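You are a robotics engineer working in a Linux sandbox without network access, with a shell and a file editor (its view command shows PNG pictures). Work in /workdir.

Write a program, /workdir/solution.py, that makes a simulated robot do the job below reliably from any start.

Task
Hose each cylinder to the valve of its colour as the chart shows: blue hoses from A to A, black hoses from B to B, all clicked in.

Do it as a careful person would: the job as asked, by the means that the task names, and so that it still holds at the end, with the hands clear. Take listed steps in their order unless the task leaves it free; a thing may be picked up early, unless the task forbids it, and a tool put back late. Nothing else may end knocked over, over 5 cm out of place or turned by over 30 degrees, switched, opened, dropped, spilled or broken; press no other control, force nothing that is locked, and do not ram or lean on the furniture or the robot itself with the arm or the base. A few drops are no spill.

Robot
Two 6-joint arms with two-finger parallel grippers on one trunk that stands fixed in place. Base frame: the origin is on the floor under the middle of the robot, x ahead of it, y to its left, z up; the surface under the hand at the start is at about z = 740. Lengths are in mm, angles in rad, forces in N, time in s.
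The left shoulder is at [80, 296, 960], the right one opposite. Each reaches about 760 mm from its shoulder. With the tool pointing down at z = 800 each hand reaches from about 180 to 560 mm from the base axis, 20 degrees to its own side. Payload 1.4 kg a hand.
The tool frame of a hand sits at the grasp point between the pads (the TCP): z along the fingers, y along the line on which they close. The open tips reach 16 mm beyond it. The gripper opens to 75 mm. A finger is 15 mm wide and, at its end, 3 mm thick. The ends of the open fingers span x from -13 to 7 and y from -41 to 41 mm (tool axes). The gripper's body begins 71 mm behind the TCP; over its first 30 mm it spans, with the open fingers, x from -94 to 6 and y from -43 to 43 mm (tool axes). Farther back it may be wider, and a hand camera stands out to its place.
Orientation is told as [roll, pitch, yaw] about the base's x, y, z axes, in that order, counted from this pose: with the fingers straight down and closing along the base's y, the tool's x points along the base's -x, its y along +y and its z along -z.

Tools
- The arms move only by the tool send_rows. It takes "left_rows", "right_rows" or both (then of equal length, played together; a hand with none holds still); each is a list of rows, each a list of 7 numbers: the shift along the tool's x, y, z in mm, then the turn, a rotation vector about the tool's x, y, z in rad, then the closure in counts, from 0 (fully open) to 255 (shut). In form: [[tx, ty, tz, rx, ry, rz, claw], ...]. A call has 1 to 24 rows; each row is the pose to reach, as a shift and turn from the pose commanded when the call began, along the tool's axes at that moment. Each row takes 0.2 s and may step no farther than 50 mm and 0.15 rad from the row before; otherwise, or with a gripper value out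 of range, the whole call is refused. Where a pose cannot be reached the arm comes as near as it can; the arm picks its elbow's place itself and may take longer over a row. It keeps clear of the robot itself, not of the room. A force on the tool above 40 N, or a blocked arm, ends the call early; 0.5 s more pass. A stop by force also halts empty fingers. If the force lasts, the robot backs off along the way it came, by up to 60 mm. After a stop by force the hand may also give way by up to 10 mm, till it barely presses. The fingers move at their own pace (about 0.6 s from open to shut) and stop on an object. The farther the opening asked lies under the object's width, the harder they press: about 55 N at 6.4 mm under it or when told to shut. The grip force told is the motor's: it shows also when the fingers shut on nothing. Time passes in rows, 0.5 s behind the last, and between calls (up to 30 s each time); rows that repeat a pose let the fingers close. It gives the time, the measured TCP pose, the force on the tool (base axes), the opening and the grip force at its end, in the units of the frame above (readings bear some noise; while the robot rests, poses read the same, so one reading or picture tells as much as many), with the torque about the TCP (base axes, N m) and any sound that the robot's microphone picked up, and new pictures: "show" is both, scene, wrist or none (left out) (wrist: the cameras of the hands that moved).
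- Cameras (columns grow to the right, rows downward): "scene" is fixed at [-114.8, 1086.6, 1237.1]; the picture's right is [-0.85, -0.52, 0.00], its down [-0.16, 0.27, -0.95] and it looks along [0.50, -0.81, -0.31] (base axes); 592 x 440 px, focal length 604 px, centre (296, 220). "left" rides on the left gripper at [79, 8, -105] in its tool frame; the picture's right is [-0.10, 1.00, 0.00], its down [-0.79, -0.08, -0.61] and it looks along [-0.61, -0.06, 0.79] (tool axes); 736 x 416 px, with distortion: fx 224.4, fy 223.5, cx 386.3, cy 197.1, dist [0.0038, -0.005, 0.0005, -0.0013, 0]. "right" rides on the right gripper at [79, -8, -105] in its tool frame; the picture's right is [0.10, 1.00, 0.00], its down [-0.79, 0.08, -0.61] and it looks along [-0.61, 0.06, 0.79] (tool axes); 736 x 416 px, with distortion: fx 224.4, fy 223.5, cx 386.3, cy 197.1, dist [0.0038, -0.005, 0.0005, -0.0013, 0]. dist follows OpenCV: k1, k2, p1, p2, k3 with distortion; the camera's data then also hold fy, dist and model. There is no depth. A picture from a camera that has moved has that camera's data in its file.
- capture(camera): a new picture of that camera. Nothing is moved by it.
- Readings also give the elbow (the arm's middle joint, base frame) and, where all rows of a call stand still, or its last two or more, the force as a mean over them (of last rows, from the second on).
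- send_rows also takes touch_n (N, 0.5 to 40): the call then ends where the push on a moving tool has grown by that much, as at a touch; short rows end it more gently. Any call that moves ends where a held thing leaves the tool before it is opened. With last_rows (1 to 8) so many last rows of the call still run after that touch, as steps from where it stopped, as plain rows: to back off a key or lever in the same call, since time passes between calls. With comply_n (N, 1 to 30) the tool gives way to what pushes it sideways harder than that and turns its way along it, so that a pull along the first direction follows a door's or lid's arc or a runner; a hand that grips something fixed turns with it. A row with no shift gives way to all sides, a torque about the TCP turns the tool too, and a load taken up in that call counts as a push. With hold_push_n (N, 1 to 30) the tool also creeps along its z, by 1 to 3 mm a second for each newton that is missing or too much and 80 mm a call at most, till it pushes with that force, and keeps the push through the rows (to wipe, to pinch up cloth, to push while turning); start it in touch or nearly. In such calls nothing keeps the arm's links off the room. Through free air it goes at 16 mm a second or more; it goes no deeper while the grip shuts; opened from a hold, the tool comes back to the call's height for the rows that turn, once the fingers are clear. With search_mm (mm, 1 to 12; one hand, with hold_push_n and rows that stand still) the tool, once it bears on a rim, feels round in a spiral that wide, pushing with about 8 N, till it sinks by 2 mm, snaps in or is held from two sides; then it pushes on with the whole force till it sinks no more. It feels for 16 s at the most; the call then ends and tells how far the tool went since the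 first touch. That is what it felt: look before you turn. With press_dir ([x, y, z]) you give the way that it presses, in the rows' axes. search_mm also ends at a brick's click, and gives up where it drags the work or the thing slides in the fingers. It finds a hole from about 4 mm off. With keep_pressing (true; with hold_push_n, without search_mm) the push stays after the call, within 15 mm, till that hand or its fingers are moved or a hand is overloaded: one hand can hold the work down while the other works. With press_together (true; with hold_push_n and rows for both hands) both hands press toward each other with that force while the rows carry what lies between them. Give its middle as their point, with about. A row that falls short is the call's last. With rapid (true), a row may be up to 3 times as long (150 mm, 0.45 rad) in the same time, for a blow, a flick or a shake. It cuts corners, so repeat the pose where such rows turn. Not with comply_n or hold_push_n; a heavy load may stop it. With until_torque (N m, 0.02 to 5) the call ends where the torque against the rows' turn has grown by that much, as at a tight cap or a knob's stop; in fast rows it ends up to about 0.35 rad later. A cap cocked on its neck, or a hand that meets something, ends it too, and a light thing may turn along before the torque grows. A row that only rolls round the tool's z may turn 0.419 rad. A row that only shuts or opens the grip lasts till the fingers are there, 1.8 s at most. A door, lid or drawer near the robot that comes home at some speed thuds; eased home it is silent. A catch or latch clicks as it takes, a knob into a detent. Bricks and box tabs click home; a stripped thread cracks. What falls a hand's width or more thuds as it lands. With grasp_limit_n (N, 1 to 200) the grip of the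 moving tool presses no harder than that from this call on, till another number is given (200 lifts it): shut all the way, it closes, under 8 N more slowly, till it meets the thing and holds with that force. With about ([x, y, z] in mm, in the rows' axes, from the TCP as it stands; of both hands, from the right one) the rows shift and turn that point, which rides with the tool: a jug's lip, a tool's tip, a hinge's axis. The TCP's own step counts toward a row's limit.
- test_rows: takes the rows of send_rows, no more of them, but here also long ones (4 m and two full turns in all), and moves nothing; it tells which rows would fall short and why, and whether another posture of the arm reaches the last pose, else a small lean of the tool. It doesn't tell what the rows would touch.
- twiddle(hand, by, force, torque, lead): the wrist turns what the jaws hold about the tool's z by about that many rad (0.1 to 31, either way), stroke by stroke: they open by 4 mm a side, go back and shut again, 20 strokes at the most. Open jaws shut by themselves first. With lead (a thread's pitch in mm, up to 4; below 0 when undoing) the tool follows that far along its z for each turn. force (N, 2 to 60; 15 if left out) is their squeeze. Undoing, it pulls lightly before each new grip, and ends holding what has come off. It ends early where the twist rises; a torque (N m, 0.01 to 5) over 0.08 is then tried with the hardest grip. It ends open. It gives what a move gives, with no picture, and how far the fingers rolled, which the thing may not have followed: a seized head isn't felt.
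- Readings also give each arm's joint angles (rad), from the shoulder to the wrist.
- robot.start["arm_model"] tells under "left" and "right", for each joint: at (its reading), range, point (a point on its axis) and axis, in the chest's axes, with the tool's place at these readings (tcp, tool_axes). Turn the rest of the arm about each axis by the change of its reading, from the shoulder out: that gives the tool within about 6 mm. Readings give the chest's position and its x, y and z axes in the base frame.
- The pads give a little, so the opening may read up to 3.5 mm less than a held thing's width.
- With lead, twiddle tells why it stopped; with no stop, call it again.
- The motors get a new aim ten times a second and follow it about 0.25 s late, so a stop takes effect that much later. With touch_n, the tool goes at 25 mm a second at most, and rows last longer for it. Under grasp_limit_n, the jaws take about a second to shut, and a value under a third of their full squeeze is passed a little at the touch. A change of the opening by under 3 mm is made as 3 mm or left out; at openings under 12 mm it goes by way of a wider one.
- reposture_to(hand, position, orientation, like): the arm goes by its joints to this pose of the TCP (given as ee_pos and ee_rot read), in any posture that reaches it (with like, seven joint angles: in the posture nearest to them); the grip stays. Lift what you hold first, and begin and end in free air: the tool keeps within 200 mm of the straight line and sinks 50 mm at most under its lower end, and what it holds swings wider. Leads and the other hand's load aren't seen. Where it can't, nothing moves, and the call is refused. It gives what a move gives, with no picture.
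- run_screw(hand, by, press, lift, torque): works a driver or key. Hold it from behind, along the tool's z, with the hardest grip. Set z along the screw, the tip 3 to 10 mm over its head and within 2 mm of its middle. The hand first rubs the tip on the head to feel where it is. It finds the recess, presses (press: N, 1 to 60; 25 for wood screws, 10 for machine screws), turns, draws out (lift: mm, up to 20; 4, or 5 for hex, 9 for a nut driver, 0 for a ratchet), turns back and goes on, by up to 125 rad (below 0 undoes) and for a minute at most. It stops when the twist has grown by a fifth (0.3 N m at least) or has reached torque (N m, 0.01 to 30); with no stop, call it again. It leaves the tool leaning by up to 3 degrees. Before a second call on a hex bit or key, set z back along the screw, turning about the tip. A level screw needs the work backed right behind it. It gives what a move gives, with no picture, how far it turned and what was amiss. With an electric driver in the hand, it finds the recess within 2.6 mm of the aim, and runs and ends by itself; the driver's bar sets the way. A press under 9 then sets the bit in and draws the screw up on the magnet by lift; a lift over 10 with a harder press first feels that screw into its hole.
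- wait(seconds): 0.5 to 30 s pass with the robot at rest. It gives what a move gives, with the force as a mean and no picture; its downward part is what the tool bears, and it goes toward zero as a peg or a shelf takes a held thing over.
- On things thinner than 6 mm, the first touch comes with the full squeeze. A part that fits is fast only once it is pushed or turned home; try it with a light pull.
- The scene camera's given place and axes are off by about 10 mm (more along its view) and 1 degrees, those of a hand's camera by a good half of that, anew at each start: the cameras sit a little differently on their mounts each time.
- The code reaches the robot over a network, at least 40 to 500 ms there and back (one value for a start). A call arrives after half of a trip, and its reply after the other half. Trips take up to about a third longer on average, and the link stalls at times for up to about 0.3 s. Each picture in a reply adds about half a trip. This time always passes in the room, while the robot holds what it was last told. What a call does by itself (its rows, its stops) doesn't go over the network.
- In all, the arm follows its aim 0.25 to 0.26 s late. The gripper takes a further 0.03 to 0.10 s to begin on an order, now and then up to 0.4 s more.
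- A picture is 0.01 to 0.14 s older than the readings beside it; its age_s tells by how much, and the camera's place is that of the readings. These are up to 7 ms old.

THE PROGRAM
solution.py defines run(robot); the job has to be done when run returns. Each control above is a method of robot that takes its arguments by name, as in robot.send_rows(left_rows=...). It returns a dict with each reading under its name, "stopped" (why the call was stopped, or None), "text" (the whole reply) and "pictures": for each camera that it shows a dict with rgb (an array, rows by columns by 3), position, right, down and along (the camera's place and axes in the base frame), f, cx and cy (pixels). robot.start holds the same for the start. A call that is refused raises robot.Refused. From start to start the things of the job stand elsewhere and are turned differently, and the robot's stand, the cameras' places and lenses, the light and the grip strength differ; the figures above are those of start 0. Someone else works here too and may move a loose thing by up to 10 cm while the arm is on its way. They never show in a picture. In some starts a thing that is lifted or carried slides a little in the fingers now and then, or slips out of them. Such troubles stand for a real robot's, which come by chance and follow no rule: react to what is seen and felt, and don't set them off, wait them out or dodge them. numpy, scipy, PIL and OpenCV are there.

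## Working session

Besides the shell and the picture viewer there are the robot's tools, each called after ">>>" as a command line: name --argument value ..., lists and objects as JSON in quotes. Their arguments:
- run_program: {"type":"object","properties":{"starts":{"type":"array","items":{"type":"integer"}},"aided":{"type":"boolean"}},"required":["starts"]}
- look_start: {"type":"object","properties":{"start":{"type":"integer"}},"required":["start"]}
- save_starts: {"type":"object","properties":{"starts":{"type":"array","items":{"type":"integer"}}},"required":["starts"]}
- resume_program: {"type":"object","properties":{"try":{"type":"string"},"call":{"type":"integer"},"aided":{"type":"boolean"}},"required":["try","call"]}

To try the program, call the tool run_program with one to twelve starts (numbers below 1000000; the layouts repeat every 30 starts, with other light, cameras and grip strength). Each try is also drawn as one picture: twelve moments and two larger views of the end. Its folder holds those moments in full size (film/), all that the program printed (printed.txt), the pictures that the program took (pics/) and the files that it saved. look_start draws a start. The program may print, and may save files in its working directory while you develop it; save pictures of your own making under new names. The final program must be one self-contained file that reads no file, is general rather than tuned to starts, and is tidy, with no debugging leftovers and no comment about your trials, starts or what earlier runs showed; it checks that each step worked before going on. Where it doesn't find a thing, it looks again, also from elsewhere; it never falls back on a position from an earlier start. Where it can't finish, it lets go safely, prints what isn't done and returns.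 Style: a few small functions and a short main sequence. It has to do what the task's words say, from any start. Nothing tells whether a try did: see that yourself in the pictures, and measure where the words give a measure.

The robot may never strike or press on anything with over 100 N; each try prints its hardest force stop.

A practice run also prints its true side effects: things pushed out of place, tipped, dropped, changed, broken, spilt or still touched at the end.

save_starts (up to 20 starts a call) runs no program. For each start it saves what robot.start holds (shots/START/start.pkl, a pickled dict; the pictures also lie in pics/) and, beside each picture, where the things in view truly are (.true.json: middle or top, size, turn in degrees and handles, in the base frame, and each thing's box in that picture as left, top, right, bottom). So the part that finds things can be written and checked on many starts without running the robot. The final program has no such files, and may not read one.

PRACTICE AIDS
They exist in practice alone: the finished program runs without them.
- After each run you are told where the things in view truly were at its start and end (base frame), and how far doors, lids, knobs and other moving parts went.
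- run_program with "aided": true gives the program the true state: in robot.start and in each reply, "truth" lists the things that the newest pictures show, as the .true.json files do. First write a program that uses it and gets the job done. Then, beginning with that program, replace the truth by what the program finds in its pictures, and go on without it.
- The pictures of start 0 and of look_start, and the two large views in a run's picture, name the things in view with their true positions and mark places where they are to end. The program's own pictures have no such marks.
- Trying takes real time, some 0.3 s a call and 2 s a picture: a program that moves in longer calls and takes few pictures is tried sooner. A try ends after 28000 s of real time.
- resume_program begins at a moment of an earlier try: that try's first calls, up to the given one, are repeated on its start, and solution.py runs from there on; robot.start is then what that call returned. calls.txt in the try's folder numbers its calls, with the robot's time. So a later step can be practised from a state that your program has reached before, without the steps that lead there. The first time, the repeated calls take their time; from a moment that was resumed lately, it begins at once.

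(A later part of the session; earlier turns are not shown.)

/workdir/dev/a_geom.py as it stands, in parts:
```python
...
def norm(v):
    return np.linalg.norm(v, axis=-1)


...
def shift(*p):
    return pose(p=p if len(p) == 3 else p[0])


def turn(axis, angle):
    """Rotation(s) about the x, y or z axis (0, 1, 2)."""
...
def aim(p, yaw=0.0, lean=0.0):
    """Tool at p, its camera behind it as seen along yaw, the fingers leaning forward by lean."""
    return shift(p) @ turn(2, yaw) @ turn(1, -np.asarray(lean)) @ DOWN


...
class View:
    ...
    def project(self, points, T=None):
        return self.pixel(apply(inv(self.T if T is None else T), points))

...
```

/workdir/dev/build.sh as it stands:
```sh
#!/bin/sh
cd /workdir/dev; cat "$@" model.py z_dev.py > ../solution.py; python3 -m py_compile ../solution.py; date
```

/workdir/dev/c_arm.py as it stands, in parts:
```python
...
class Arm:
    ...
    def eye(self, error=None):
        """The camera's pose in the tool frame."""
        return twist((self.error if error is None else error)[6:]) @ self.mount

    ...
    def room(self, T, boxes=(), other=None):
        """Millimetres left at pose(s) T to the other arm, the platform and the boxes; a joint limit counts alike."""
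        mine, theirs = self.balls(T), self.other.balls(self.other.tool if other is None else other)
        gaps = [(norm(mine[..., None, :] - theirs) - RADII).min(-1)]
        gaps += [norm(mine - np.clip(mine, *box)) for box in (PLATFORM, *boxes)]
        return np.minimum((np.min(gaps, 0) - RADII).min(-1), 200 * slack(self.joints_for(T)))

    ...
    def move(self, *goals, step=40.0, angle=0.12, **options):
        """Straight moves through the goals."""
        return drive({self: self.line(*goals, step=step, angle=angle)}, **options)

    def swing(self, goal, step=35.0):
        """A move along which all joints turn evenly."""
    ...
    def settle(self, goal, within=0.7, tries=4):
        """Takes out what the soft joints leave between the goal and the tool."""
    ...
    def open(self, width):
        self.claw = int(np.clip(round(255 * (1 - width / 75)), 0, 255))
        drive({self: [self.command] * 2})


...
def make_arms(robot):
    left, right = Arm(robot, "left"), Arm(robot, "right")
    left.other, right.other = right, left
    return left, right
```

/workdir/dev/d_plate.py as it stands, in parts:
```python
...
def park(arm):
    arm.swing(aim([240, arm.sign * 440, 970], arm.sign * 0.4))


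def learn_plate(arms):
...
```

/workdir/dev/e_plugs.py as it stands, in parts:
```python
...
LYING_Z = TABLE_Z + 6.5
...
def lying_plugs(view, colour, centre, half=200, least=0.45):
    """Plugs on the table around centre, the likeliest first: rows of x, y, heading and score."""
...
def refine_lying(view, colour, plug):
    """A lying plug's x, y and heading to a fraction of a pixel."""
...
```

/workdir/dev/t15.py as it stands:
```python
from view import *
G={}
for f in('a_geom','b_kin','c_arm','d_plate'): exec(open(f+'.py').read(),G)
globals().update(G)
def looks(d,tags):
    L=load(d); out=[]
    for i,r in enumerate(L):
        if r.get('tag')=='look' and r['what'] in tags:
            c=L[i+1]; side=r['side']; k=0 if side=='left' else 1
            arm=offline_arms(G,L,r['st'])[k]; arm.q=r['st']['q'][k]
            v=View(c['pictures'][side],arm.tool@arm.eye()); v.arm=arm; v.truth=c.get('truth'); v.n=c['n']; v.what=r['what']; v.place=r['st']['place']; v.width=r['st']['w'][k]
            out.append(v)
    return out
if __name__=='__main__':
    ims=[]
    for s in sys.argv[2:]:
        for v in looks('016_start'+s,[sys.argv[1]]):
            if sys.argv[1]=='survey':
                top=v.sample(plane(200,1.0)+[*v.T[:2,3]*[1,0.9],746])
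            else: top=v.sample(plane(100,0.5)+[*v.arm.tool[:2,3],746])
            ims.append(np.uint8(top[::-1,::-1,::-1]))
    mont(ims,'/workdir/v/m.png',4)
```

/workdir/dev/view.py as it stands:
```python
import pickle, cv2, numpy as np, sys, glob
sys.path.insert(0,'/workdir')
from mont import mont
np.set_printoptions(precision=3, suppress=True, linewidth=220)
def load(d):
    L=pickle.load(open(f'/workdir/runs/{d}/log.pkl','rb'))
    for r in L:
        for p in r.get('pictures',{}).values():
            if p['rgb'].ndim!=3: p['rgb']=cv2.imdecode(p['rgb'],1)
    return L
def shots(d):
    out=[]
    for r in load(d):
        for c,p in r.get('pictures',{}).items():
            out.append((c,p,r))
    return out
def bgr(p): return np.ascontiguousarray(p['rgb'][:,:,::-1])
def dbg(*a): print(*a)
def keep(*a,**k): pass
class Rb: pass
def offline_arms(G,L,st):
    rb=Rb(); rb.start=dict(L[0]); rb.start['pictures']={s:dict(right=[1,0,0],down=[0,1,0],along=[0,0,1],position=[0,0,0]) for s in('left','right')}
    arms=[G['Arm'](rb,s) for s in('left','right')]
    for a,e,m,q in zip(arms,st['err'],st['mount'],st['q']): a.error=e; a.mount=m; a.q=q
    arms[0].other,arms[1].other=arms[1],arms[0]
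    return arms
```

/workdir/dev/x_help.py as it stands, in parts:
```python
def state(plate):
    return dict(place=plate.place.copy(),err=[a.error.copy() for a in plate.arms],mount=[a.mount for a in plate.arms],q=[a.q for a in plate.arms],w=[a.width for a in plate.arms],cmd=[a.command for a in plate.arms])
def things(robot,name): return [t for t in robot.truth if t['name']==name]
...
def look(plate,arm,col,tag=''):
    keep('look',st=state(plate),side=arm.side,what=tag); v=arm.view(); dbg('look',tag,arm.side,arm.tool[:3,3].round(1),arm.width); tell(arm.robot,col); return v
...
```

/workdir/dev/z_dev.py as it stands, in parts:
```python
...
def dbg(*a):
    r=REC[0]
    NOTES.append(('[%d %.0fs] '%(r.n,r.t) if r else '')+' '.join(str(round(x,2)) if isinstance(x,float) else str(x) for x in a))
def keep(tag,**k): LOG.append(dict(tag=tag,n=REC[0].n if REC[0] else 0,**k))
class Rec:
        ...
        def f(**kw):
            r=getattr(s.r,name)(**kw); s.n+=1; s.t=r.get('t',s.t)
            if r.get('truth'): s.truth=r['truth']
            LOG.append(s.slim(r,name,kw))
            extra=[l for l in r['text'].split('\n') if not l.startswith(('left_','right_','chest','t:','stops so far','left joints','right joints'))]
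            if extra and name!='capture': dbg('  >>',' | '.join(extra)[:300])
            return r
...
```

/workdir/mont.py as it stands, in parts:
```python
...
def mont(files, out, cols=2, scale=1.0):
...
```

View /workdir/v/m.png

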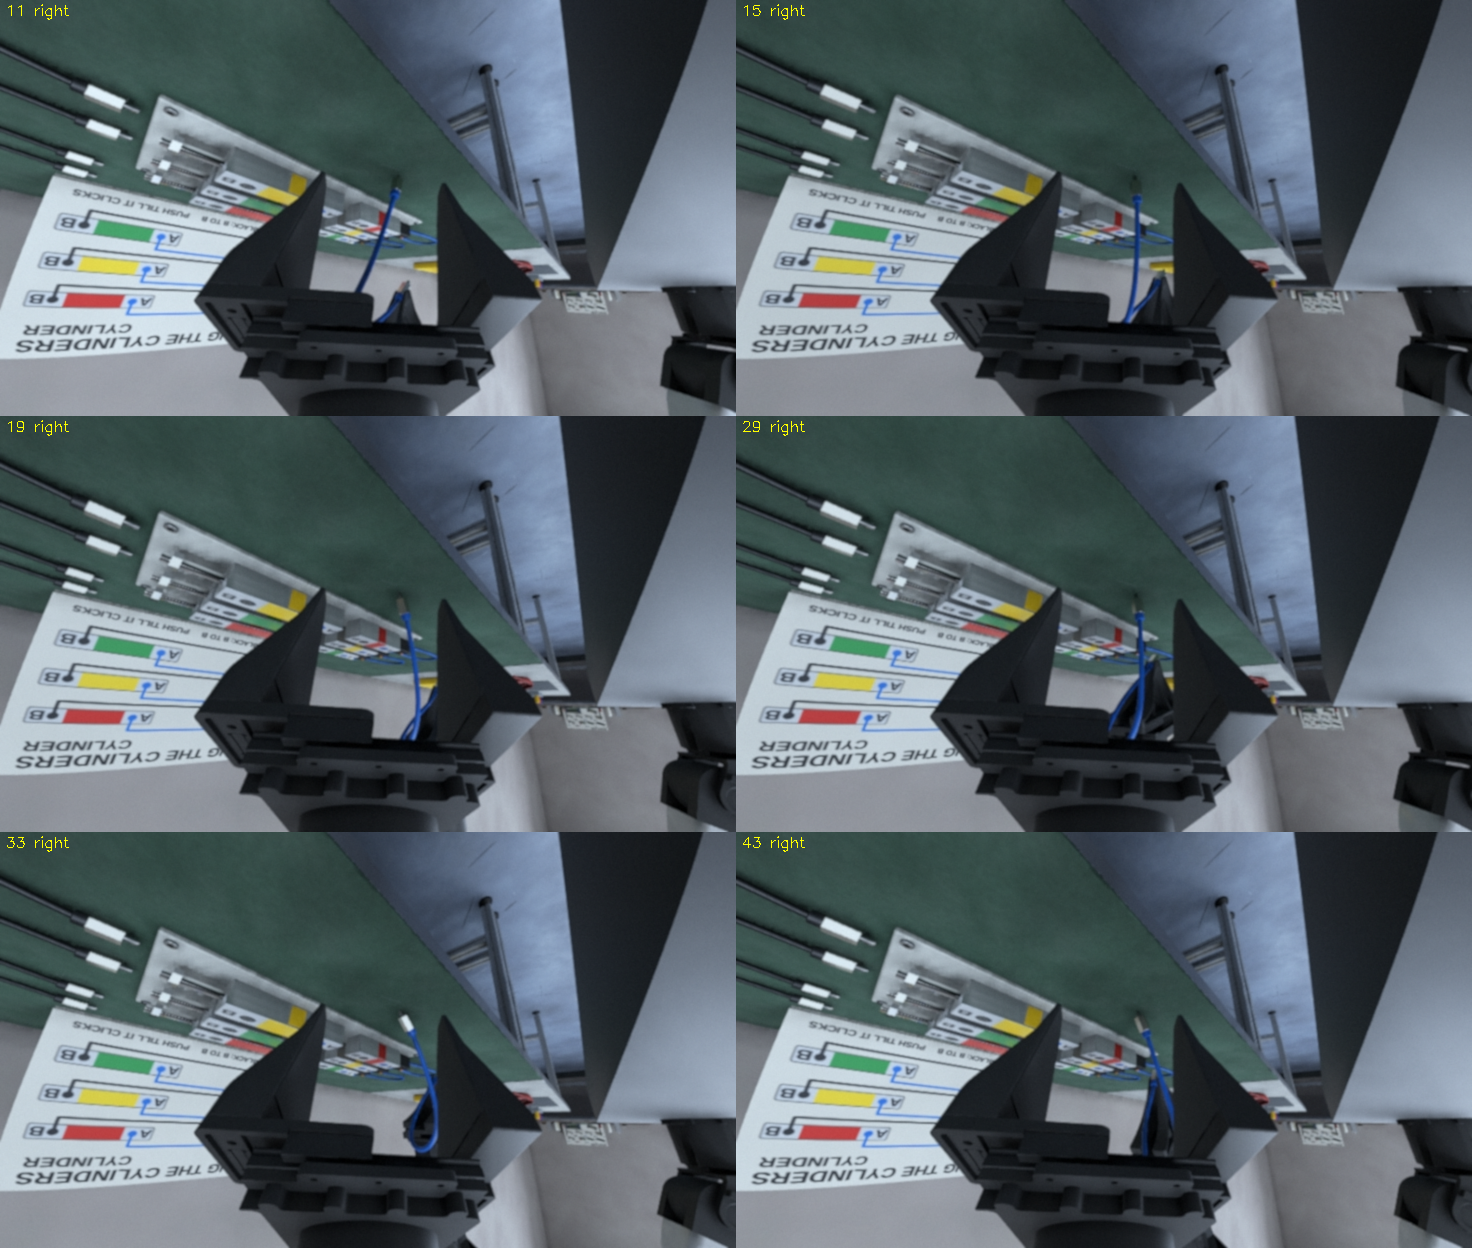

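```bash
cd /workdir/dev; cat e12.py; python3 - <<'E'
from t15 import *
ims=[]
for s in('32','36','47'):
    for v in looks('016_start'+s,['survey']): ims.append(np.uint8(v.rgb[:,:,::-1]))
mont(ims[:6],'/workdir/v/m.png',2)
E
```

```text
AL=np.radians(53)
def best(arm,T,boxes=()):
    r=arm.room(T,boxes); return T[r.argmax()],r.max()
def run(robot):
    L,R=arms=make_arms(robot)
    plate=learn_plate(arms)
    keep('cal',st=state(plate))
    for P,Q,col in((L,R,'blue'),(R,L,'black')):
        s=P.sign
        P.open(28)
        for x in(300,480):
            P.swing(aim([x,plate.place[1]+s*270,940],-s*1.57,-0.1)); look(plate,P,col,'survey')
        for t in sorted(things(robot,col+' hose plug'),key=lambda t:t['centre'][0]):
            hd=np.radians(t['yaw']-s*90); d=np.array([np.cos(hd),np.sin(hd),0]); c=np.array(t['centre'])
            G=aim([*(c-7*d)[:2],755.3],wrap(hd+np.pi),AL-np.pi/2)
            if P.room(np.array([G,shift(0,0,90)@G])).min()>15: break
        else: park(P); continue
        P.swing(shift(0,0,90)@G); look(plate,P,col,'pre90'); P.move(shift(0,0,30)@G); P.settle(shift(0,0,30)@G); look(plate,P,col,'pre30')
        P.move(G,step=12); P.settle(G,1,2); look(plate,P,col,'at'); dbg(P.force)
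        P.open(0); look(plate,P,col,'held')
        if P.width<10: P.open(30); P.move(shift(0,0,100)@G); park(P); continue
        P.move(shift(0,0,250)@G,step=25)
        c=np.array([plate.place[0]-150,0,815]); hp=P.heading(c); dp=np.array([np.cos(hp),np.sin(hp),0])
        P.swing(aim(c-90*dp+[0,0,220],hp,0.35),step=20)
        P.move(aim(c-90*dp+[0,0,160],hp,0.35),step=15); look(plate,P,col,'present'); Q.open(36)
        for yaw in(1.0,1.7):
            yaw*=s; d=np.array([np.cos(yaw),np.sin(yaw),0])
            T=aim(c-110*d+[0,0,50],yaw,0.8); dbg('room',Q.room(T,plate.boxes)); Q.swing(T); look(plate,Q,col,'far')
        look(plate,P,col,'present')
        g=nearest(robot,col,c); out=np.arctan2(*(g-P.tool[:3,3])[1::-1]); dbg('hang',g-P.tool[:3,3],np.degrees(out-hp))
        if norm(g-c)>90: continue
        F=shift(g)@turn(2,out)@turn(1,np.radians(17))@turn(2,-out)
        for yaw in(1.2,2.0):
            T=F@turn(2,s*yaw)@aim([-60,0,35],0,0.7); dbg('room',Q.room(T,plate.boxes)); Q.move(T); look(plate,Q,col,'side')
        G,r=best(Q,F@turn(2,s*np.arange(0.9,2.0,0.1))@aim([-6,0,7],0,AL),plate.boxes); dbg('grip room',r,G[:3,3])
        N=G@shift(35*np.cos(AL),0,-35*np.sin(AL))
        Q.move(N); Q.settle(N); look(plate,Q,col,'near')
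        Q.move(G,step=12); Q.settle(G,1,2); look(plate,Q,col,'at')
        Q.open(0); look(plate,Q,col,'held'); robot.capture(camera='scene')
        Q.move(shift(0,0,70)@Q.tool,step=20)
        pv,pc=apply(plate.T,PORTS[[0,10] if s>0 else [1,11]])
        A=aim(pv+[-15,20,120],L.heading(pv),AL); B=aim(pc+[-15,-20,120],R.heading(pc),AL)
        drive({L:L.line(A,step=20),R:R.line(B,step=20)})
        look(plate,L,col,'over'); look(plate,R,col,'over'); robot.capture(camera='scene')
        keep('both',st=state(plate))
        if s>0:
            drive({L:L.line(aim([c[0],110,850],-1,AL),step=20),R:R.line(aim([c[0],-80,850],1,AL),step=20)})
            Q.open(30); Q.move(Q.tool@shift(20,0,-60)); park(Q)
            P.swing(aim([300,450,960],0.5,0),step=20); P.move(aim([300,500,780],0.5,0),step=20); P.open(30); P.move(aim([300,500,900],0.5,0)); park(P)
```

View /workdir/v/m.png

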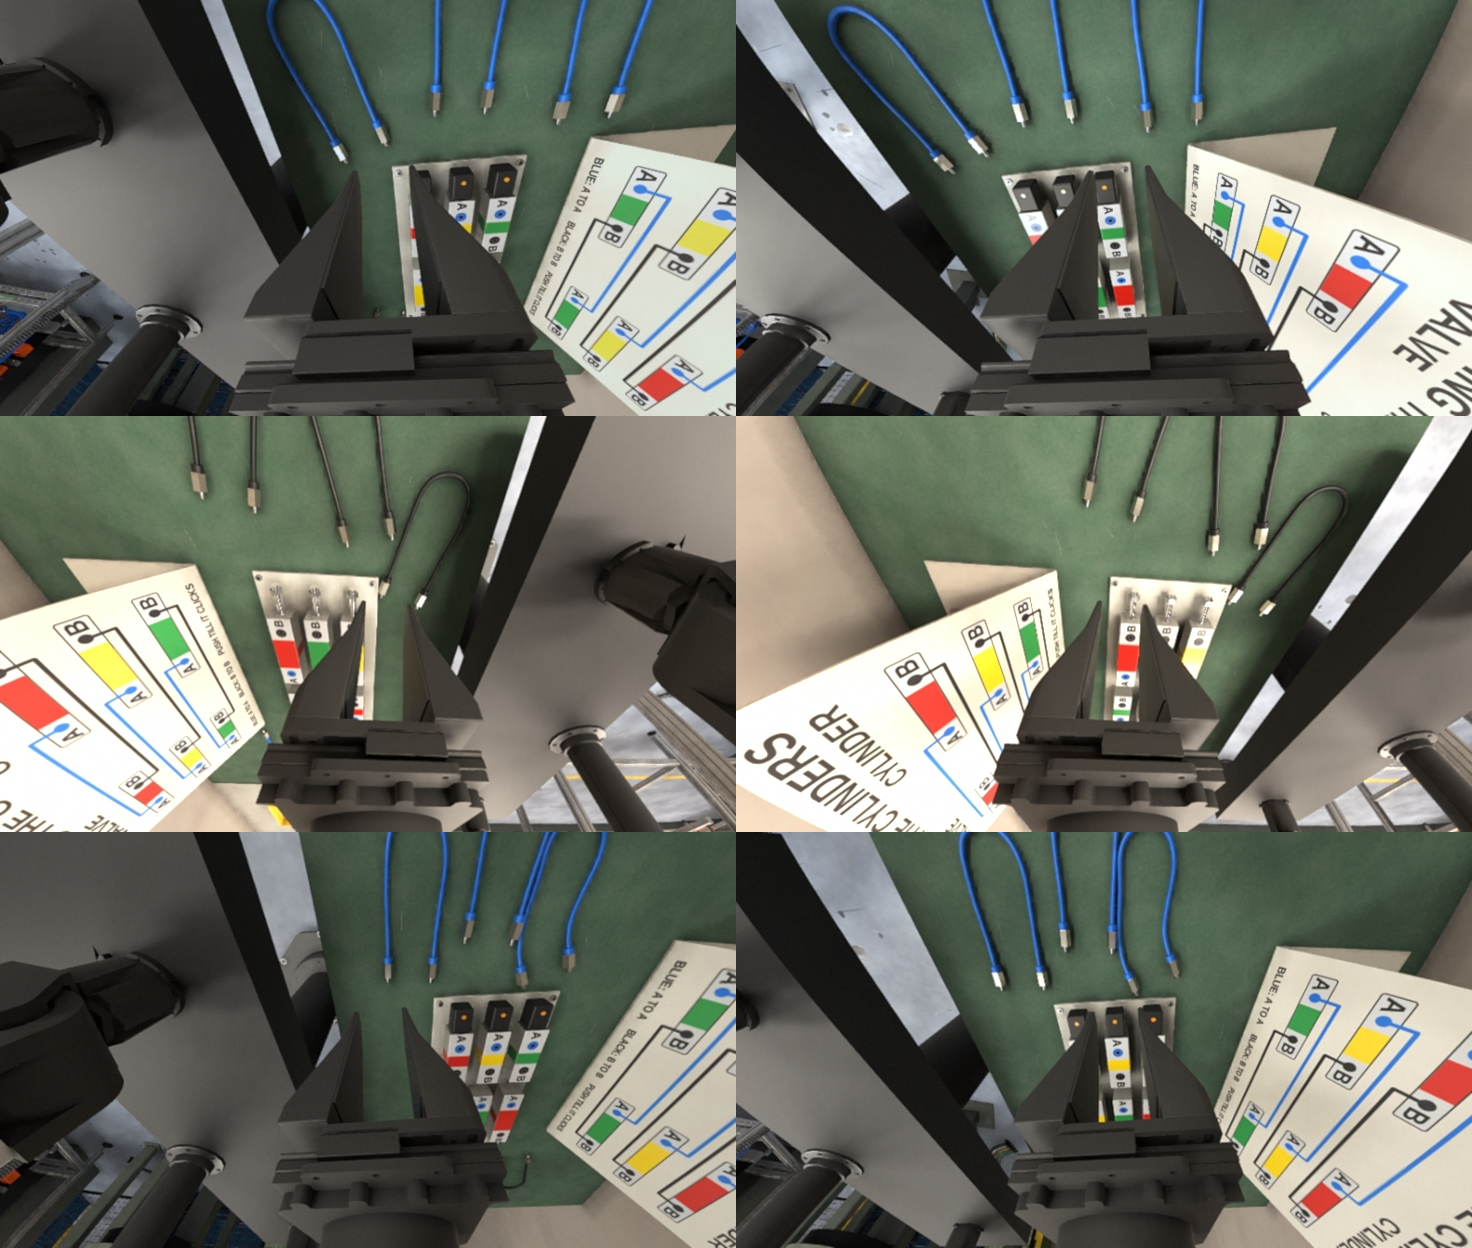

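```bash
cd /workdir/dev; cat > e21.py <<'E'
AL=np.radians(60)
def run(robot):
    L,R=arms=make_arms(robot)
    plate=learn_plate(arms)
    keep('cal',st=state(plate))
    def G(f): return shift(*f[:2],LYING_Z)@turn(2,f[2])@shift(-13,0,0)@aim([0,0,0],np.pi,AL-np.pi/2)@shift(0,0,-9)
    for P,Q,col in((L,R,'blue'),(R,L,'black')):
        s=P.sign
        P.open(28)
        for x in(330,480):
            P.swing(aim([x,plate.place[1]+s*300,1000],-s*1.57,-0.1)); look(plate,P,col,'survey')
        for i,t in enumerate(sorted(things(robot,col+' hose plug'),key=lambda t:t['centre'][0])):
            hd=np.radians(t['yaw']-s*90); f=np.r_[np.array(t['centre'][:2])+10*np.array([np.cos(hd),np.sin(hd)]),hd]
            A=G(f); A=shift(*(f[:2]-(A@L.eye())[:2,3])*0.8,30)@A
            if P.room(np.array([G(f),A,shift(0,0,60)@A])).min()>12: break
        else: park(P); continue
        P.swing(shift(0,0,60)@A); P.move(A); v=look(plate,P,col,'close')
        F=lying_plugs(v,col,f,60,0.2); F=F[norm(F[:,:2]-f[:2]).argmin()]; f=refine_lying(v,col,F); dbg(i,F,f)
        T=G(f); P.move(shift(0,0,25)@T); P.settle(shift(0,0,25)@T); P.move(T,step=8); P.settle(T,0.7,2)
        P.open(0); look(plate,P,col,'held')
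        if P.width<10: P.open(30); P.move(shift(0,0,100)@T); park(P); continue
        P.move(shift(0,0,230)@T,step=25)
        S=np.array([plate.place[0]-160,-s*10,0]); X=S+[48*(1-2*(i%2)),0,0]
        def H(y,z): return aim(X+[0,s*y,z],-s*1.57,0.7)
        dbg('room',P.room(np.array([H(75,980),H(75,850),H(200,800)]),plate.boxes))
        P.swing(H(75,980),step=20); P.move(H(75,850),H(200,800),step=12); Q.open(75)
        for yaw,back,z in((0,30,110),(0.6,10,70),(-0.6,10,70),(0,0,50)):
            T=shift(S+[0,0,760])@turn(2,s*(1.57+yaw))@aim([-back,0,z],0,0.25)
            dbg('room',Q.room(T,plate.boxes))
            if Q.room(T,plate.boxes)<5: continue
            Q.swing(T); look(plate,Q,col,'stand'); dbg([t for t in things(robot,col+' hose plug') if 750<t['centre'][2]<770])
        keep('stood'+col,st=state(plate))
        park(Q); P.move(H(150,980),step=20)
        P.swing(aim([330,s*470,960],s*0.5,0),step=20); P.move(aim([330,s*560,780],s*0.5,0),step=20); P.open(30); P.move(aim([330,s*520,900],s*0.5,0)); park(P)
E
./build.sh a_geom.py b_kin.py c_arm.py d_plate.py e_plugs.py x_help.py e21.py
```

```text
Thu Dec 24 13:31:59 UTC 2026
```

>>> run_program --starts '[32,36,39,43,47,57]' --aided true

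```text
start 32: the program ran to its end; ended at 214 s after 118 calls; force stops 2, the hardest at 40 N; side effects: none; picture: runs/028_start32/film.png
truly, at the start (base frame, mm): blue air hose middle [237.0, 303.0, 744.0]; blue hose plug middle [238.0, 200.0, 746.0], turned 18.0 degrees; blue hose plug middle [297.0, 218.0, 746.0], turned 18.0 degrees; blue air hose middle [401.0, 349.0, 744.0]; blue hose plug middle [366.0, 252.0, 746.0], turned -3.0 degrees; blue hose plug middle [428.0, 249.0, 746.0], turned -3.0 degrees; blue air hose middle [547.0, 327.0, 744.0]; blue hose plug middle [520.0, 227.0, 746.0], turned 2.0 degrees; blue hose plug middle [582.0, 230.0, 746.0], turned 2.0 degrees; black air hose middle [238.0, -300.0, 744.0]; black hose plug middle [237.0, -196.0, 746.0], turned -17.0 degrees; black hose plug middle [296.0, -214.0, 747.0], turned -17.0 degrees; black air hose middle [345.0, -395.0, 744.0]; black hose plug middle [294.0, -306.0, 746.0], turned 13.0 degrees; black hose plug middle [354.0, -292.0, 746.0], turned 13.0 degrees; black air hose middle [473.0, -432.0, 744.0]
truly, at the end (base frame, mm): blue air hose middle [458.0, 595.0, 744.0]; blue hose plug middle [350.0, 556.0, 746.0], turned -51.0 degrees; blue hose plug middle [452.0, 479.0, 746.0], turned -21.0 degrees; blue air hose middle [401.0, 349.0, 744.0]; blue hose plug middle [366.0, 252.0, 746.0], turned -3.0 degrees; blue hose plug middle [428.0, 249.0, 746.0], turned -3.0 degrees; blue air hose middle [547.0, 327.0, 744.0]; blue hose plug middle [520.0, 227.0, 746.0], turned 2.0 degrees; blue hose plug middle [582.0, 230.0, 746.0], turned 2.0 degrees; black air hose middle [433.0, -603.0, 744.0]; black hose plug middle [329.0, -558.0, 747.0],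 turned 50.0 degrees; black hose plug middle [428.0, -490.0, 746.0], turned 21.0 degrees; black air hose middle [345.0, -395.0, 744.0]; black hose plug middle [294.0, -306.0, 746.0], turned 13.0 degrees; black hose plug middle [354.0, -292.0, 746.0], turned 13.0 degrees; black air hose middle [473.0, -432.0, 744.0]

start 36: the program ran to its end; ended at 244 s after 124 calls; force stops 0; side effects: none; picture: runs/028_start36/film.png
truly, at the start (base frame, mm): blue air hose middle [325.0, 363.0, 744.0]; blue hose plug middle [288.0, 266.0, 746.0], turned -3.0 degrees; blue hose plug middle [350.0, 263.0, 746.0], turned -3.0 degrees; blue air hose middle [434.0, 409.0, 744.0]; blue hose plug middle [393.0, 315.0, 746.0], turned -6.0 degrees; blue hose plug middle [455.0, 308.0, 746.0], turned -6.0 degrees; blue air hose middle [497.0, 352.0, 744.0]; blue hose plug middle [479.0, 245.0, 746.0], turned 20.0 degrees; blue hose plug middle [537.0, 267.0, 746.0], turned 20.0 degrees; black air hose middle [313.0, -319.0, 744.0]; black hose plug middle [302.0, -217.0, 746.0], turned -12.0 degrees; black hose plug middle [363.0, -229.0, 746.0], turned -12.0 degrees; black air hose middle [418.0, -335.0, 744.0]; black hose plug middle [401.0, -233.0, 746.0], turned -8.0 degrees; black hose plug middle [462.0, -242.0, 746.0], turned -8.0 degrees; black air hose middle [612.0, -356.0, 744.0]
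truly, at the end (base frame, mm): blue air hose middle [429.0, 596.0, 744.0]; blue hose plug middle [316.0, 566.0, 746.0], turned -57.0 degrees; blue hose plug middle [424.0, 479.0, 752.0], turned -21.0 degrees; blue air hose middle [434.0, 409.0, 744.0]; blue hose plug middle [393.0, 315.0, 746.0], turned -5.0 degrees; blue hose plug middle [455.0, 308.0, 746.0], turned -6.0 degrees; blue air hose middle [497.0, 352.0, 744.0]; blue hose plug middle [479.0, 245.0, 746.0], turned 20.0 degrees; blue hose plug middle [537.0, 267.0, 746.0], turned 20.0 degrees; black air hose middle [448.0, -594.0, 739.0]; black hose plug middle [343.0, -550.0, 748.0], turned 49.0 degrees; black hose plug middle [446.0, -480.0, 747.0], turned 19.0 degrees; black air hose middle [418.0, -335.0, 744.0]; black hose plug middle [401.0, -233.0, 746.0], turned -8.0 degrees; black hose plug middle [462.0, -242.0, 746.0], turned -8.0 degrees; black air hose middle [612.0, -356.0, 744.0]

start 39: the program ran to its end; ended at 227 s after 123 calls; force stops 0; side effects: none; picture: runs/028_start39/film.png
truly, at the start (base frame, mm): blue air hose middle [323.0, 293.0, 744.0]; blue hose plug middle [280.0, 200.0, 746.0], turned -7.0 degrees; blue hose plug middle [342.0, 192.0, 746.0], turned -7.0 degrees; blue air hose middle [495.0, 290.0, 744.0]; blue hose plug middle [467.0, 191.0, 746.0], turned 1.0 degrees; blue hose plug middle [529.0, 192.0, 746.0], turned 1.0 degrees; blue air hose middle [619.0, 297.0, 744.0]; blue hose plug middle [609.0, 195.0, 746.0], turned 12.0 degrees; blue hose plug middle [670.0, 207.0, 746.0], turned 12.0 degrees; black air hose middle [390.0, -435.0, 744.0]; black hose plug middle [363.0, -335.0, 746.0], turned -3.0 degrees; black hose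 plug middle [425.0, -338.0, 746.0], turned -3.0 degrees; black air hose middle [469.0, -355.0, 744.0]; black hose plug middle [439.0, -256.0, 746.0], turned 0.0 degrees; black hose plug middle [501.0, -257.0, 746.0], turned 0.0 degrees; black air hose middle [632.0, -377.0, 744.0]
truly, at the end (base frame, mm): blue air hose middle [439.0, 570.0, 749.0]; blue hose plug middle [328.0, 543.0, 749.0], turned -63.0 degrees; blue hose plug middle [438.0, 450.0, 746.0], turned -16.0 degrees; blue air hose middle [495.0, 290.0, 744.0]; blue hose plug middle [467.0, 191.0, 746.0], turned 1.0 degrees; blue hose plug middle [529.0, 192.0, 746.0], turned 1.0 degrees; blue air hose middle [619.0, 297.0, 744.0]; blue hose plug middle [609.0, 195.0, 746.0], turned 12.0 degrees; blue hose plug middle [670.0, 207.0, 746.0], turned 12.0 degrees; black air hose middle [431.0, -610.0, 743.0]; black hose plug middle [330.0, -560.0, 747.0], turned 45.0 degrees; black hose plug middle [428.0, -498.0, 746.0], turned 20.0 degrees; black air hose middle [469.0, -354.0, 744.0]; black hose plug middle [439.0, -255.0, 746.0], turned 0.0 degrees; black hose plug middle [501.0, -257.0, 746.0], turned 0.0 degrees; black air hose middle [632.0, -377.0, 744.0]

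start 43: the program ran to its end; ended at 253 s after 118 calls; force stops 0; side effects: none; picture: runs/028_start43/film.png
truly, at the start (base frame, mm): blue air hose middle [317.0, 342.0, 744.0]; blue hose plug middle [305.0, 240.0, 746.0], turned 11.0 degrees; blue hose plug middle [366.0, 251.0, 746.0], turned 10.0 degrees; blue air hose middle [474.0, 401.0, 744.0]; blue hose plug middle [450.0, 300.0, 746.0], turned 4.0 degrees; blue hose plug middle [512.0, 305.0, 746.0], turned 4.0 degrees; blue air hose middle [603.0, 342.0, 744.0]; blue hose plug middle [559.0, 248.0, 746.0], turned -8.0 degrees; blue hose plug middle [621.0, 240.0, 746.0], turned -8.0 degrees; black air hose middle [343.0, -308.0, 744.0]; black hose plug middle [330.0, -205.0, 746.0], turned -10.0 degrees; black hose plug middle [391.0, -216.0, 746.0], turned -10.0 degrees; black air hose middle [468.0, -375.0, 744.0]; black hose plug middle [447.0, -274.0, 746.0], turned -6.0 degrees; black hose plug middle [509.0, -280.0, 746.0], turned -6.0 degrees; black air hose middle [706.0, -311.0, 744.0]
truly, at the end (base frame, mm): blue air hose middle [418.0, 590.0, 750.0]; blue hose plug middle [432.0, 478.0, 746.0], turned -10.0 degrees; blue air hose middle [474.0, 401.0, 744.0]; blue hose plug middle [450.0, 300.0, 746.0], turned 4.0 degrees; blue hose plug middle [512.0, 305.0, 746.0], turned 4.0 degrees; blue air hose middle [603.0, 342.0, 744.0]; blue hose plug middle [559.0, 248.0, 746.0], turned -8.0 degrees; blue hose plug middle [621.0, 240.0, 746.0], turned -8.0 degrees; black air hose middle [445.0, -580.0, 741.0]; black hose plug middle [330.0, -548.0, 747.0], turned 56.0 degrees; black hose plug middle [449.0, -460.0, 747.0], turned 16.0 degrees; black air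 hose middle [468.0, -375.0, 744.0]; black hose plug middle [447.0, -274.0, 746.0], turned -6.0 degrees; black hose plug middle [509.0, -280.0, 746.0], turned -6.0 degrees; black air hose middle [706.0, -311.0, 744.0]; black hose plug middle [645.0, -228.0, 746.0], turned 19.0 degrees

start 47: the program ran to its end; ended at 96 s after 52 calls; force stops 0; side effects: none; picture: runs/028_start47/film.png
truly, at the start (base frame, mm): blue air hose middle [324.0, 362.0, 744.0]; blue hose plug middle [352.0, 263.0, 746.0], turned 34.0 degrees; blue hose plug middle [404.0, 297.0, 746.0], turned 34.0 degrees; blue air hose middle [489.0, 373.0, 744.0]; blue hose plug middle [453.0, 276.0, 746.0], turned -3.0 degrees; blue hose plug middle [515.0, 273.0, 746.0], turned -3.0 degrees; blue air hose middle [683.0, 391.0, 744.0]; blue hose plug middle [638.0, 298.0, 746.0], turned -8.0 degrees; blue hose plug middle [700.0, 290.0, 746.0], turned -8.0 degrees; black air hose middle [345.0, -322.0, 744.0]; black hose plug middle [340.0, -219.0, 746.0], turned -15.0 degrees; black hose plug middle [400.0, -235.0, 746.0], turned -15.0 degrees; black air hose middle [479.0, -319.0, 746.0]; black hose plug middle [465.0, -218.0, 746.0], turned -11.0 degrees; black hose plug middle [526.0, -229.0, 746.0], turned -11.0 degrees; black air hose middle [561.0, -393.0, 744.0]
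truly, at the end (base frame, mm): blue air hose middle [324.0, 362.0, 744.0]; blue hose plug middle [352.0, 263.0, 746.0], turned 34.0 degrees; blue hose plug middle [404.0, 297.0, 746.0], turned 34.0 degrees; blue air hose middle [489.0, 373.0, 744.0]; blue hose plug middle [453.0, 276.0, 746.0], turned -3.0 degrees; blue hose plug middle [515.0, 273.0, 746.0], turned -3.0 degrees; blue air hose middle [683.0, 391.0, 744.0]; blue hose plug middle [638.0, 298.0, 746.0], turned -8.0 degrees; blue hose plug middle [700.0, 290.0, 746.0], turned -8.0 degrees; black air hose middle [345.0, -322.0, 744.0]; black hose plug middle [340.0, -219.0, 746.0], turned -15.0 degrees; black hose plug middle [400.0, -235.0, 746.0], turned -15.0 degrees; black air hose middle [479.0, -319.0, 746.0]; black hose plug middle [465.0, -218.0, 746.0], turned -11.0 degrees; black hose plug middle [526.0, -229.0, 746.0], turned -11.0 degrees; black air hose middle [561.0, -393.0, 744.0]
n(REC[0])
         ~~~~^^^^^^^^
  File "solution.py", line 602, in run
    F=lying_plugs(v,col,f,60,0.2); F=F[norm(F[:,:2]-f[:2]).argmin()]; f=refine_lying(v,col,F); dbg(i,F,f)
                                       ~~~~~~~~~~~~~~~~~~~~~~~~~~^^
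ValueError: attempt to get argmin of an empty sequence

start 57: the program ran to its end; ended at 218 s after 124 calls; force stops 0; side effects: none; picture: runs/028_start57/film.png
truly, at the start (base frame, mm): blue air hose middle [359.0, 323.0, 744.0]; blue hose plug middle [313.0, 231.0, 746.0], turned -9.0 degrees; blue hose plug middle [375.0, 221.0, 746.0], turned -9.0 degrees; blue air hose middle [437.0, 346.0, 744.0]; blue hose plug middle [408.0, 247.0, 746.0], turned 1.0 degrees; blue hose plug middle [470.0, 248.0, 746.0], turned 1.0 degrees; blue air hose middle [587.0, 342.0, 744.0]; blue hose plug middle [540.0, 250.0, 746.0], turned -10.0 degrees; blue hose plug middle [601.0, 239.0, 746.0], turned -10.0 degrees; black air hose middle [242.0, -366.0, 744.0]; black hose plug middle [232.0, -263.0, 746.0], turned -12.0 degrees; black hose plug middle [293.0, -276.0, 746.0], turned -12.0 degrees; black air hose middle [404.0, -362.0, 744.0]; black hose plug middle [386.0, -260.0, 746.0], turned -8.0 degrees; black hose plug middle [448.0, -269.0, 746.0], turned -8.0 degrees; black air hose middle [585.0, -366.0, 744.0]
truly, at the end (base frame, mm): blue air hose middle [444.0, 601.0, 744.0]; blue hose plug middle [341.0, 556.0, 746.0], turned -48.0 degrees; blue hose plug middle [436.0, 488.0, 746.0], turned -22.0 degrees; blue air hose middle [437.0, 345.0, 744.0]; blue hose plug middle [408.0, 246.0, 746.0], turned 1.0 degrees; black air hose middle [436.0, -591.0, 744.0]; black hose plug middle [324.0, -557.0, 747.0], turned 55.0 degrees; black hose plug middle [435.0, -473.0, 746.0], turned 18.0 degrees; black air hose middle [404.0, -362.0, 744.0]; black hose plug middle [386.0, -260.0, 746.0], turned -7.0 degrees; black hose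 plug middle [448.0, -269.0, 746.0], turned -8.0 degrees; black air hose middle [585.0, -366.0, 744.0]; black hose plug middle [573.0, -264.0, 746.0], turned -11.0 degrees; black hose plug middle [633.0, -276.0, 746.0], turned -11.0 degrees
```

```bash
cd /workdir/dev; for s in 32 36 39 43 47 57; do echo == $s; grep -v "^\[[0-9]* [0-9]*s\] \(left\|right\) \|calib\|look survey\|  T" ../runs/028_start$s/notes.txt | sed "s/\.0\([],]\)/\1/g; s/'size.*'yaw'//; s/, 'foot.*//; s/{'name': //" | cut -c1-170 | grep -v "look stand"; done
```

```text
== 32
[47 82s]   >> left hand out of reach, approached as far as the arm can: row 4 (row 4: joint 4 at its end (1 is at the shoulder); short by 21.0 mm and 0.0 rad)
[52 91s] look close left [236.  211.6 788.3] 28.2
[52 91s] 0 [230.09  194.489  -1.309   0.772] [231.545 194.535  -1.242]
[53 92s]   >> left hand out of reach, approached as far as the arm can: row 1 (row 1: the arm would meet the robot's body; short by 9.0 mm and 0.0 rad)
[54 93s]   >> left hand out of reach, approached as far as the arm can: row 1 (row 1: the arm would meet the robot's body; short by 5.0 mm and 0.017 rad)
[55 94s]   >> left hand out of reach, approached as far as the arm can: row 1 (row 1: the arm would meet the robot's body; short by 4.0 mm and 0.017 rad)
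[56 94s]   >> left hand out of reach, approached as far as the arm can: row 1 (row 1: the arm would meet the robot's body; short by 4.0 mm and 0.017 rad)
[57 95s]   >> left hand out of reach, approached as far as the arm can: row 1 (row 1: the arm would meet the robot's body; short by 4.0 mm and 0.017 rad)
[58 96s]   >> left hand out of reach, approached as far as the arm can: row 1 (row 1: the arm would meet the robot's body; short by 6.0 mm and 0.0 rad)
[59 97s]   >> stopped in row 2 (left hand): the force on the tool passed its limit at 40 N (the readings are from after the stop); the commanded pose is now the measured 
[62 99s] look held left [224.1 208.4 757.7] 13.6
[63 100s]   >> left hand out of reach, approached as far as the arm can: row 1 (row 1: the arm would meet the robot's body; short by 22.0 mm and 0.0 rad)
[63 100s] room [152.841  66.527  34.815]
[67 114s] room 78.11
[69 118s] ['blue hose plug', 'centre': [235, 28, 755], : -164, 'tilt': 37
[69 118s] room 36.64
[71 120s] ['blue hose plug', 'centre': [235, 28, 755], : -164, 'tilt': 37
[71 120s] room 25.61
[73 123s] ['blue hose plug', 'centre': [235, 28, 755], : -164, 'tilt': 37
[73 123s] room 56.82
[75 125s] ['blue hose plug', 'centre': [235, 28, 755], : -164, 'tilt': 37
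[86 151s]   >> right hand out of reach, approached as far as the arm can: row 4 (row 4: joint 4 at its end (1 is at the shoulder); short by 36.0 mm and 0.0 rad)
[91 160s] look close right [ 233.2 -202.9  783. ] 27.7
[91 160s] 0 [ 236.924 -186.437    1.309    0.757] [ 236.932 -186.708    1.301]
[96 166s]   >> stopped in row 2 (right hand): the force on the tool passed its limit at 40 N (the readings are from after the stop); the commanded pose is now the measure
[98 168s] look held right [ 230.7 -204.8  755.6] 13.4
[99 170s] room [145.758  66.527  32.911]
[103 184s] room 78.11
[105 188s] ['black hose plug', 'centre': [234, -70, 757], : 170, 'tilt': 23
[105 188s] room 36.64
[107 190s] ['black hose plug', 'centre': [234, -70, 757], : 170, 'tilt': 23
[107 190s] room 25.61
[109 193s] ['black hose plug', 'centre': [234, -70, 757], : 170, 'tilt': 23
[109 193s] room 56.82
[111 195s] ['black hose plug', 'centre': [234, -70, 757], : 170, 'tilt': 23
cpu 8
== 36
[50 95s]   >> left hand out of reach, approached as far as the arm can: row 3 (row 3: joint 4 at its end (1 is at the shoulder); short by 37.0 mm and 0.0 rad)
[55 103s] look close left [299.1 276.1 785.6] 28.3
[55 103s] 0 [298.477 250.014  -1.702   0.781] [299.224 249.439  -1.661]
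[65 115s] look held left [299.2 267.  755.6] 13.7
[66 119s] room [120.032  66.689  28.301]
[70 132s] room 110.75
[72 136s] ['blue hose plug', 'centre': [285, 30, 756], : -159, 'tilt': 37
[72 136s] room 80.16
[74 139s] ['blue hose plug', 'centre': [285, 30, 756], : -159, 'tilt': 37
[74 139s] room 83.36
[76 142s] ['blue hose plug', 'centre': [285, 30, 756], : -159, 'tilt': 37
[76 142s] room 75.96
[78 145s] ['blue hose plug', 'centre': [285, 30, 756], : -159, 'tilt': 37
[89 172s]   >> right hand out of reach, approached as far as the arm can: row 3 (row 3: joint 4 at its end (1 is at the shoulder); short by 9.0 mm and 0.0 rad)
[94 181s] look close right [ 293.9 -229.2  786. ] 27.8
[94 181s] 0 [ 303.079 -216.219    1.44     0.745] [ 303.967 -215.624    1.417]
[104 193s] look held right [ 301.2 -232.8  754.6] 13.3
[105 197s] room [130.594  66.689  55.864]
[109 211s] room 110.75
[111 215s] ['black hose plug', 'centre': [286, -14, 755], : 161, 'tilt': 38
[111 215s] room 80.16
[113 218s] ['black hose plug', 'centre': [286, -14, 755], : 161, 'tilt': 38
[113 218s] room 83.36
[115 221s] ['black hose plug', 'centre': [286, -14, 755], : 161, 'tilt': 38
[115 221s] room 75.96
[117 224s] ['black hose plug', 'centre': [286, -14, 755], : 161, 'tilt': 38
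cpu 9
== 39
[50 88s]   >> left hand out of reach, approached as far as the arm can: row 4 (row 4: joint 4 at its end (1 is at the shoulder); short by 36.0 mm and 0.0 rad)
[55 96s] look close left [286.2 212.  785.1] 28.1
[55 96s] 0 [272.781 198.075  -1.702   0.786] [273.128 198.1    -1.7  ]
[64 106s] look held left [275.  216.1 756.1] 13.5
[65 109s] room [120.654  66.809  34.116]
[69 122s] room 110.85
[71 126s] ['blue hose plug', 'centre': [344, -18, 751], : -63, 'tilt': 57
[71 126s] room 80.24
[73 128s] ['blue hose plug', 'centre': [344, -18, 751], : -63, 'tilt': 57
[73 128s] room 89.82
[75 131s] ['blue hose plug', 'centre': [344, -17, 752], : -62, 'tilt': 56
[75 131s] room 76.01
[77 133s] ['blue hose plug', 'centre': [344, -17, 752], : -62, 'tilt': 56
[88 160s]   >> right hand out of reach, approached as far as the arm can: row 4 (row 4: joint 4 at its end (1 is at the shoulder); short by 24.0 mm and 0.0 rad)
[93 169s] look close right [ 357.1 -344.4  787. ] 28.1
[93 169s] 0 [ 364.523 -322.014    1.571    0.742] [ 363.633 -321.799    1.613]
[103 180s] look held right [ 364.4 -339.8  756.3] 13.5
[104 182s] room [117.365  66.809  33.836]
[108 196s] room 110.85
[110 200s] ['black hose plug', 'centre': [334, -29, 755], : 162, 'tilt': 38
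[110 200s] room 80.24
[112 202s] ['black hose plug', 'centre': [334, -29, 755], : 162, 'tilt': 39
[112 202s] room 89.82
[114 205s] ['black hose plug', 'centre': [334, -29, 755], : 162, 'tilt': 39
[114 205s] room 76.01
[116 207s] ['black hose plug', 'centre': [334, -29, 755], : 162, 'tilt': 39
cpu 9
== 43
[44 93s]   >> left hand out of reach, approached as far as the arm can: row 4 (row 4: joint 4 at its end (1 is at the shoulder); short by 12.0 mm and 0.0 rad)
[49 102s] look close left [307.8 246.2 785.9] 27.4
[49 102s] 0 [299.908 229.184  -1.44    0.797] [300.91  229.369  -1.411]
[59 116s] look held left [297.1 246.5 756. ] 13.7
[60 119s] room [123.317  66.611  28.256]
[64 134s] room 110.69
[66 138s] ['blue hose plug', 'centre': [387, -12, 751], : -49, 'tilt': 58
[66 138s] room 80.11
[68 141s] ['blue hose plug', 'centre': [387, -12, 751], : -49, 'tilt': 58
[68 141s] room 89.71
[70 144s] ['blue hose plug', 'centre': [387, -12, 751], : -49, 'tilt': 58
[70 144s] room 75.93
[72 147s] ['blue hose plug', 'centre': [387, -12, 751], : -49, 'tilt': 58
[83 177s]   >> right hand out of reach, approached as far as the arm can: row 5 (row 5: joint 4 at its end (1 is at the shoulder); short by 10.0 mm and 0.0 rad)
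[88 187s] look close right [ 309.2 -215.   790.8] 28.6
[88 187s] 0 [ 317.736 -203.152    1.44     0.781] [ 316.696 -203.356    1.476]
[98 200s] look held right [ 316.4 -220.7  756. ] 13.4
[99 204s] room [134.286  66.611  57.8  ]
[103 218s] room 110.69
[105 222s] ['black hose plug', 'centre': [326, -20, 756], : 159, 'tilt': 36
[105 222s] room 80.11
[107 225s] ['black hose plug', 'centre': [326, -20, 756], : 159, 'tilt': 36
[107 225s] room 89.71
[109 229s] ['black hose plug', 'centre': [326, -20, 756], : 159, 'tilt': 37
[109 229s] room 75.93
[111 231s] ['black hose plug', 'centre': [326, -21, 756], : 159, 'tilt': 37
cpu 8
== 47
[52 96s] look close left [357.2 269.8 786.5] 27.9
Traceback (most recent call last):
  File "solution.py", line 650, in run
    try: _run(REC[0])
         ~~~~^^^^^^^^
  File "solution.py", line 602, in run
    F=lying_plugs(v,col,f,60,0.2); F=F[norm(F[:,:2]-f[:2]).argmin()]; f=refine_lying(v,col,F); dbg(i,F,f)
                                       ~~~~~~~~~~~~~~~~~~~~~~~~~~^^
ValueError: attempt to get argmin of an empty sequence

cpu 7
== 57
[50 84s]   >> left hand out of reach, approached as far as the arm can: row 4 (row 4: joint 4 at its end (1 is at the shoulder); short by 13.0 mm and 0.0 rad)
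[55 91s] look close left [316.  232.8 787.4] 28.2
[55 91s] 0 [302.436 225.123  -1.702   0.623] [301.517 225.049  -1.742]
[65 102s] look held left [301.9 242.1 755.9] 13.5
[66 104s] room [142.588  66.736  35.675]
[70 117s] room 110.79
[72 121s] ['blue hose plug', 'centre': [282, 18, 756], : -159, 'tilt': 37
[72 121s] room 80.19
[74 123s] ['blue hose plug', 'centre': [282, 18, 756], : -159, 'tilt': 37
[74 123s] room 68.91
[76 126s] ['blue hose plug', 'centre': [282, 20, 755], : -161, 'tilt': 39
[76 126s] room 75.98
[78 128s] ['blue hose plug', 'centre': [282, 20, 755], : -161, 'tilt': 39
[89 154s]   >> right hand out of reach, approached as far as the arm can: row 4 (row 4: joint 4 at its end (1 is at the shoulder); short by 13.0 mm and 0.0 rad)
[94 162s] look close right [ 225.4 -268.3  785.9] 28.2
[94 162s] 0 [ 229.079 -256.219    1.309    0.834] [ 228.218 -255.669    1.348]
[104 172s] look held right [ 224.7 -271.1  756.9] 13.5
[105 175s] room [139.735  66.736  32.399]
[109 188s] room 110.79
[111 192s] ['black hose plug', 'centre': [282, -21, 755], : 159, 'tilt': 39
[111 192s] room 80.19
[113 194s] ['black hose plug', 'centre': [282, -21, 755], : 159, 'tilt': 39
[113 194s] room 68.91
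[115 197s] ['black hose plug', 'centre': [282, -21, 755], : 159, 'tilt': 40
[115 197s] room 75.98
[117 199s] ['black hose plug', 'centre': [282, -21, 755], : 159, 'tilt': 39
cpu 9
```

```bash
cd /workdir/dev; python3 - <<'E'
from t15 import *
ims=[]
for s in('32','36','39','43','57'):
    V=looks('028_start'+s,['stand'])
    for v in V:
        t=[t for t in v.truth if 'plug' in t['name'] and 750<t['centre'][2]<770][0]
        x,y=v.project(np.array(t['centre'])).astype(int); y=max(y,60)
        im=np.uint8(v.rgb[y-60:y+100,x-48:x+48,::-1]); ims.append(cv2.resize(im,None,fx=2,fy=2,interpolation=cv2.INTER_CUBIC))
mont(ims,'/workdir/v/m.png',8)
v=looks('028_start47',['close'])[0]; cv2.imwrite('/workdir/v/a.png',np.uint8(v.rgb[...,::-1]))
E
```

```text
Traceback (most recent call last):
  File "<stdin>", line 8, in <module>
cv2.error: OpenCV(4.12.0) /io/opencv/modules/imgproc/src/resize.cpp:4208: error: (-215:Assertion failed) !ssize.empty() in function 'resize'
```

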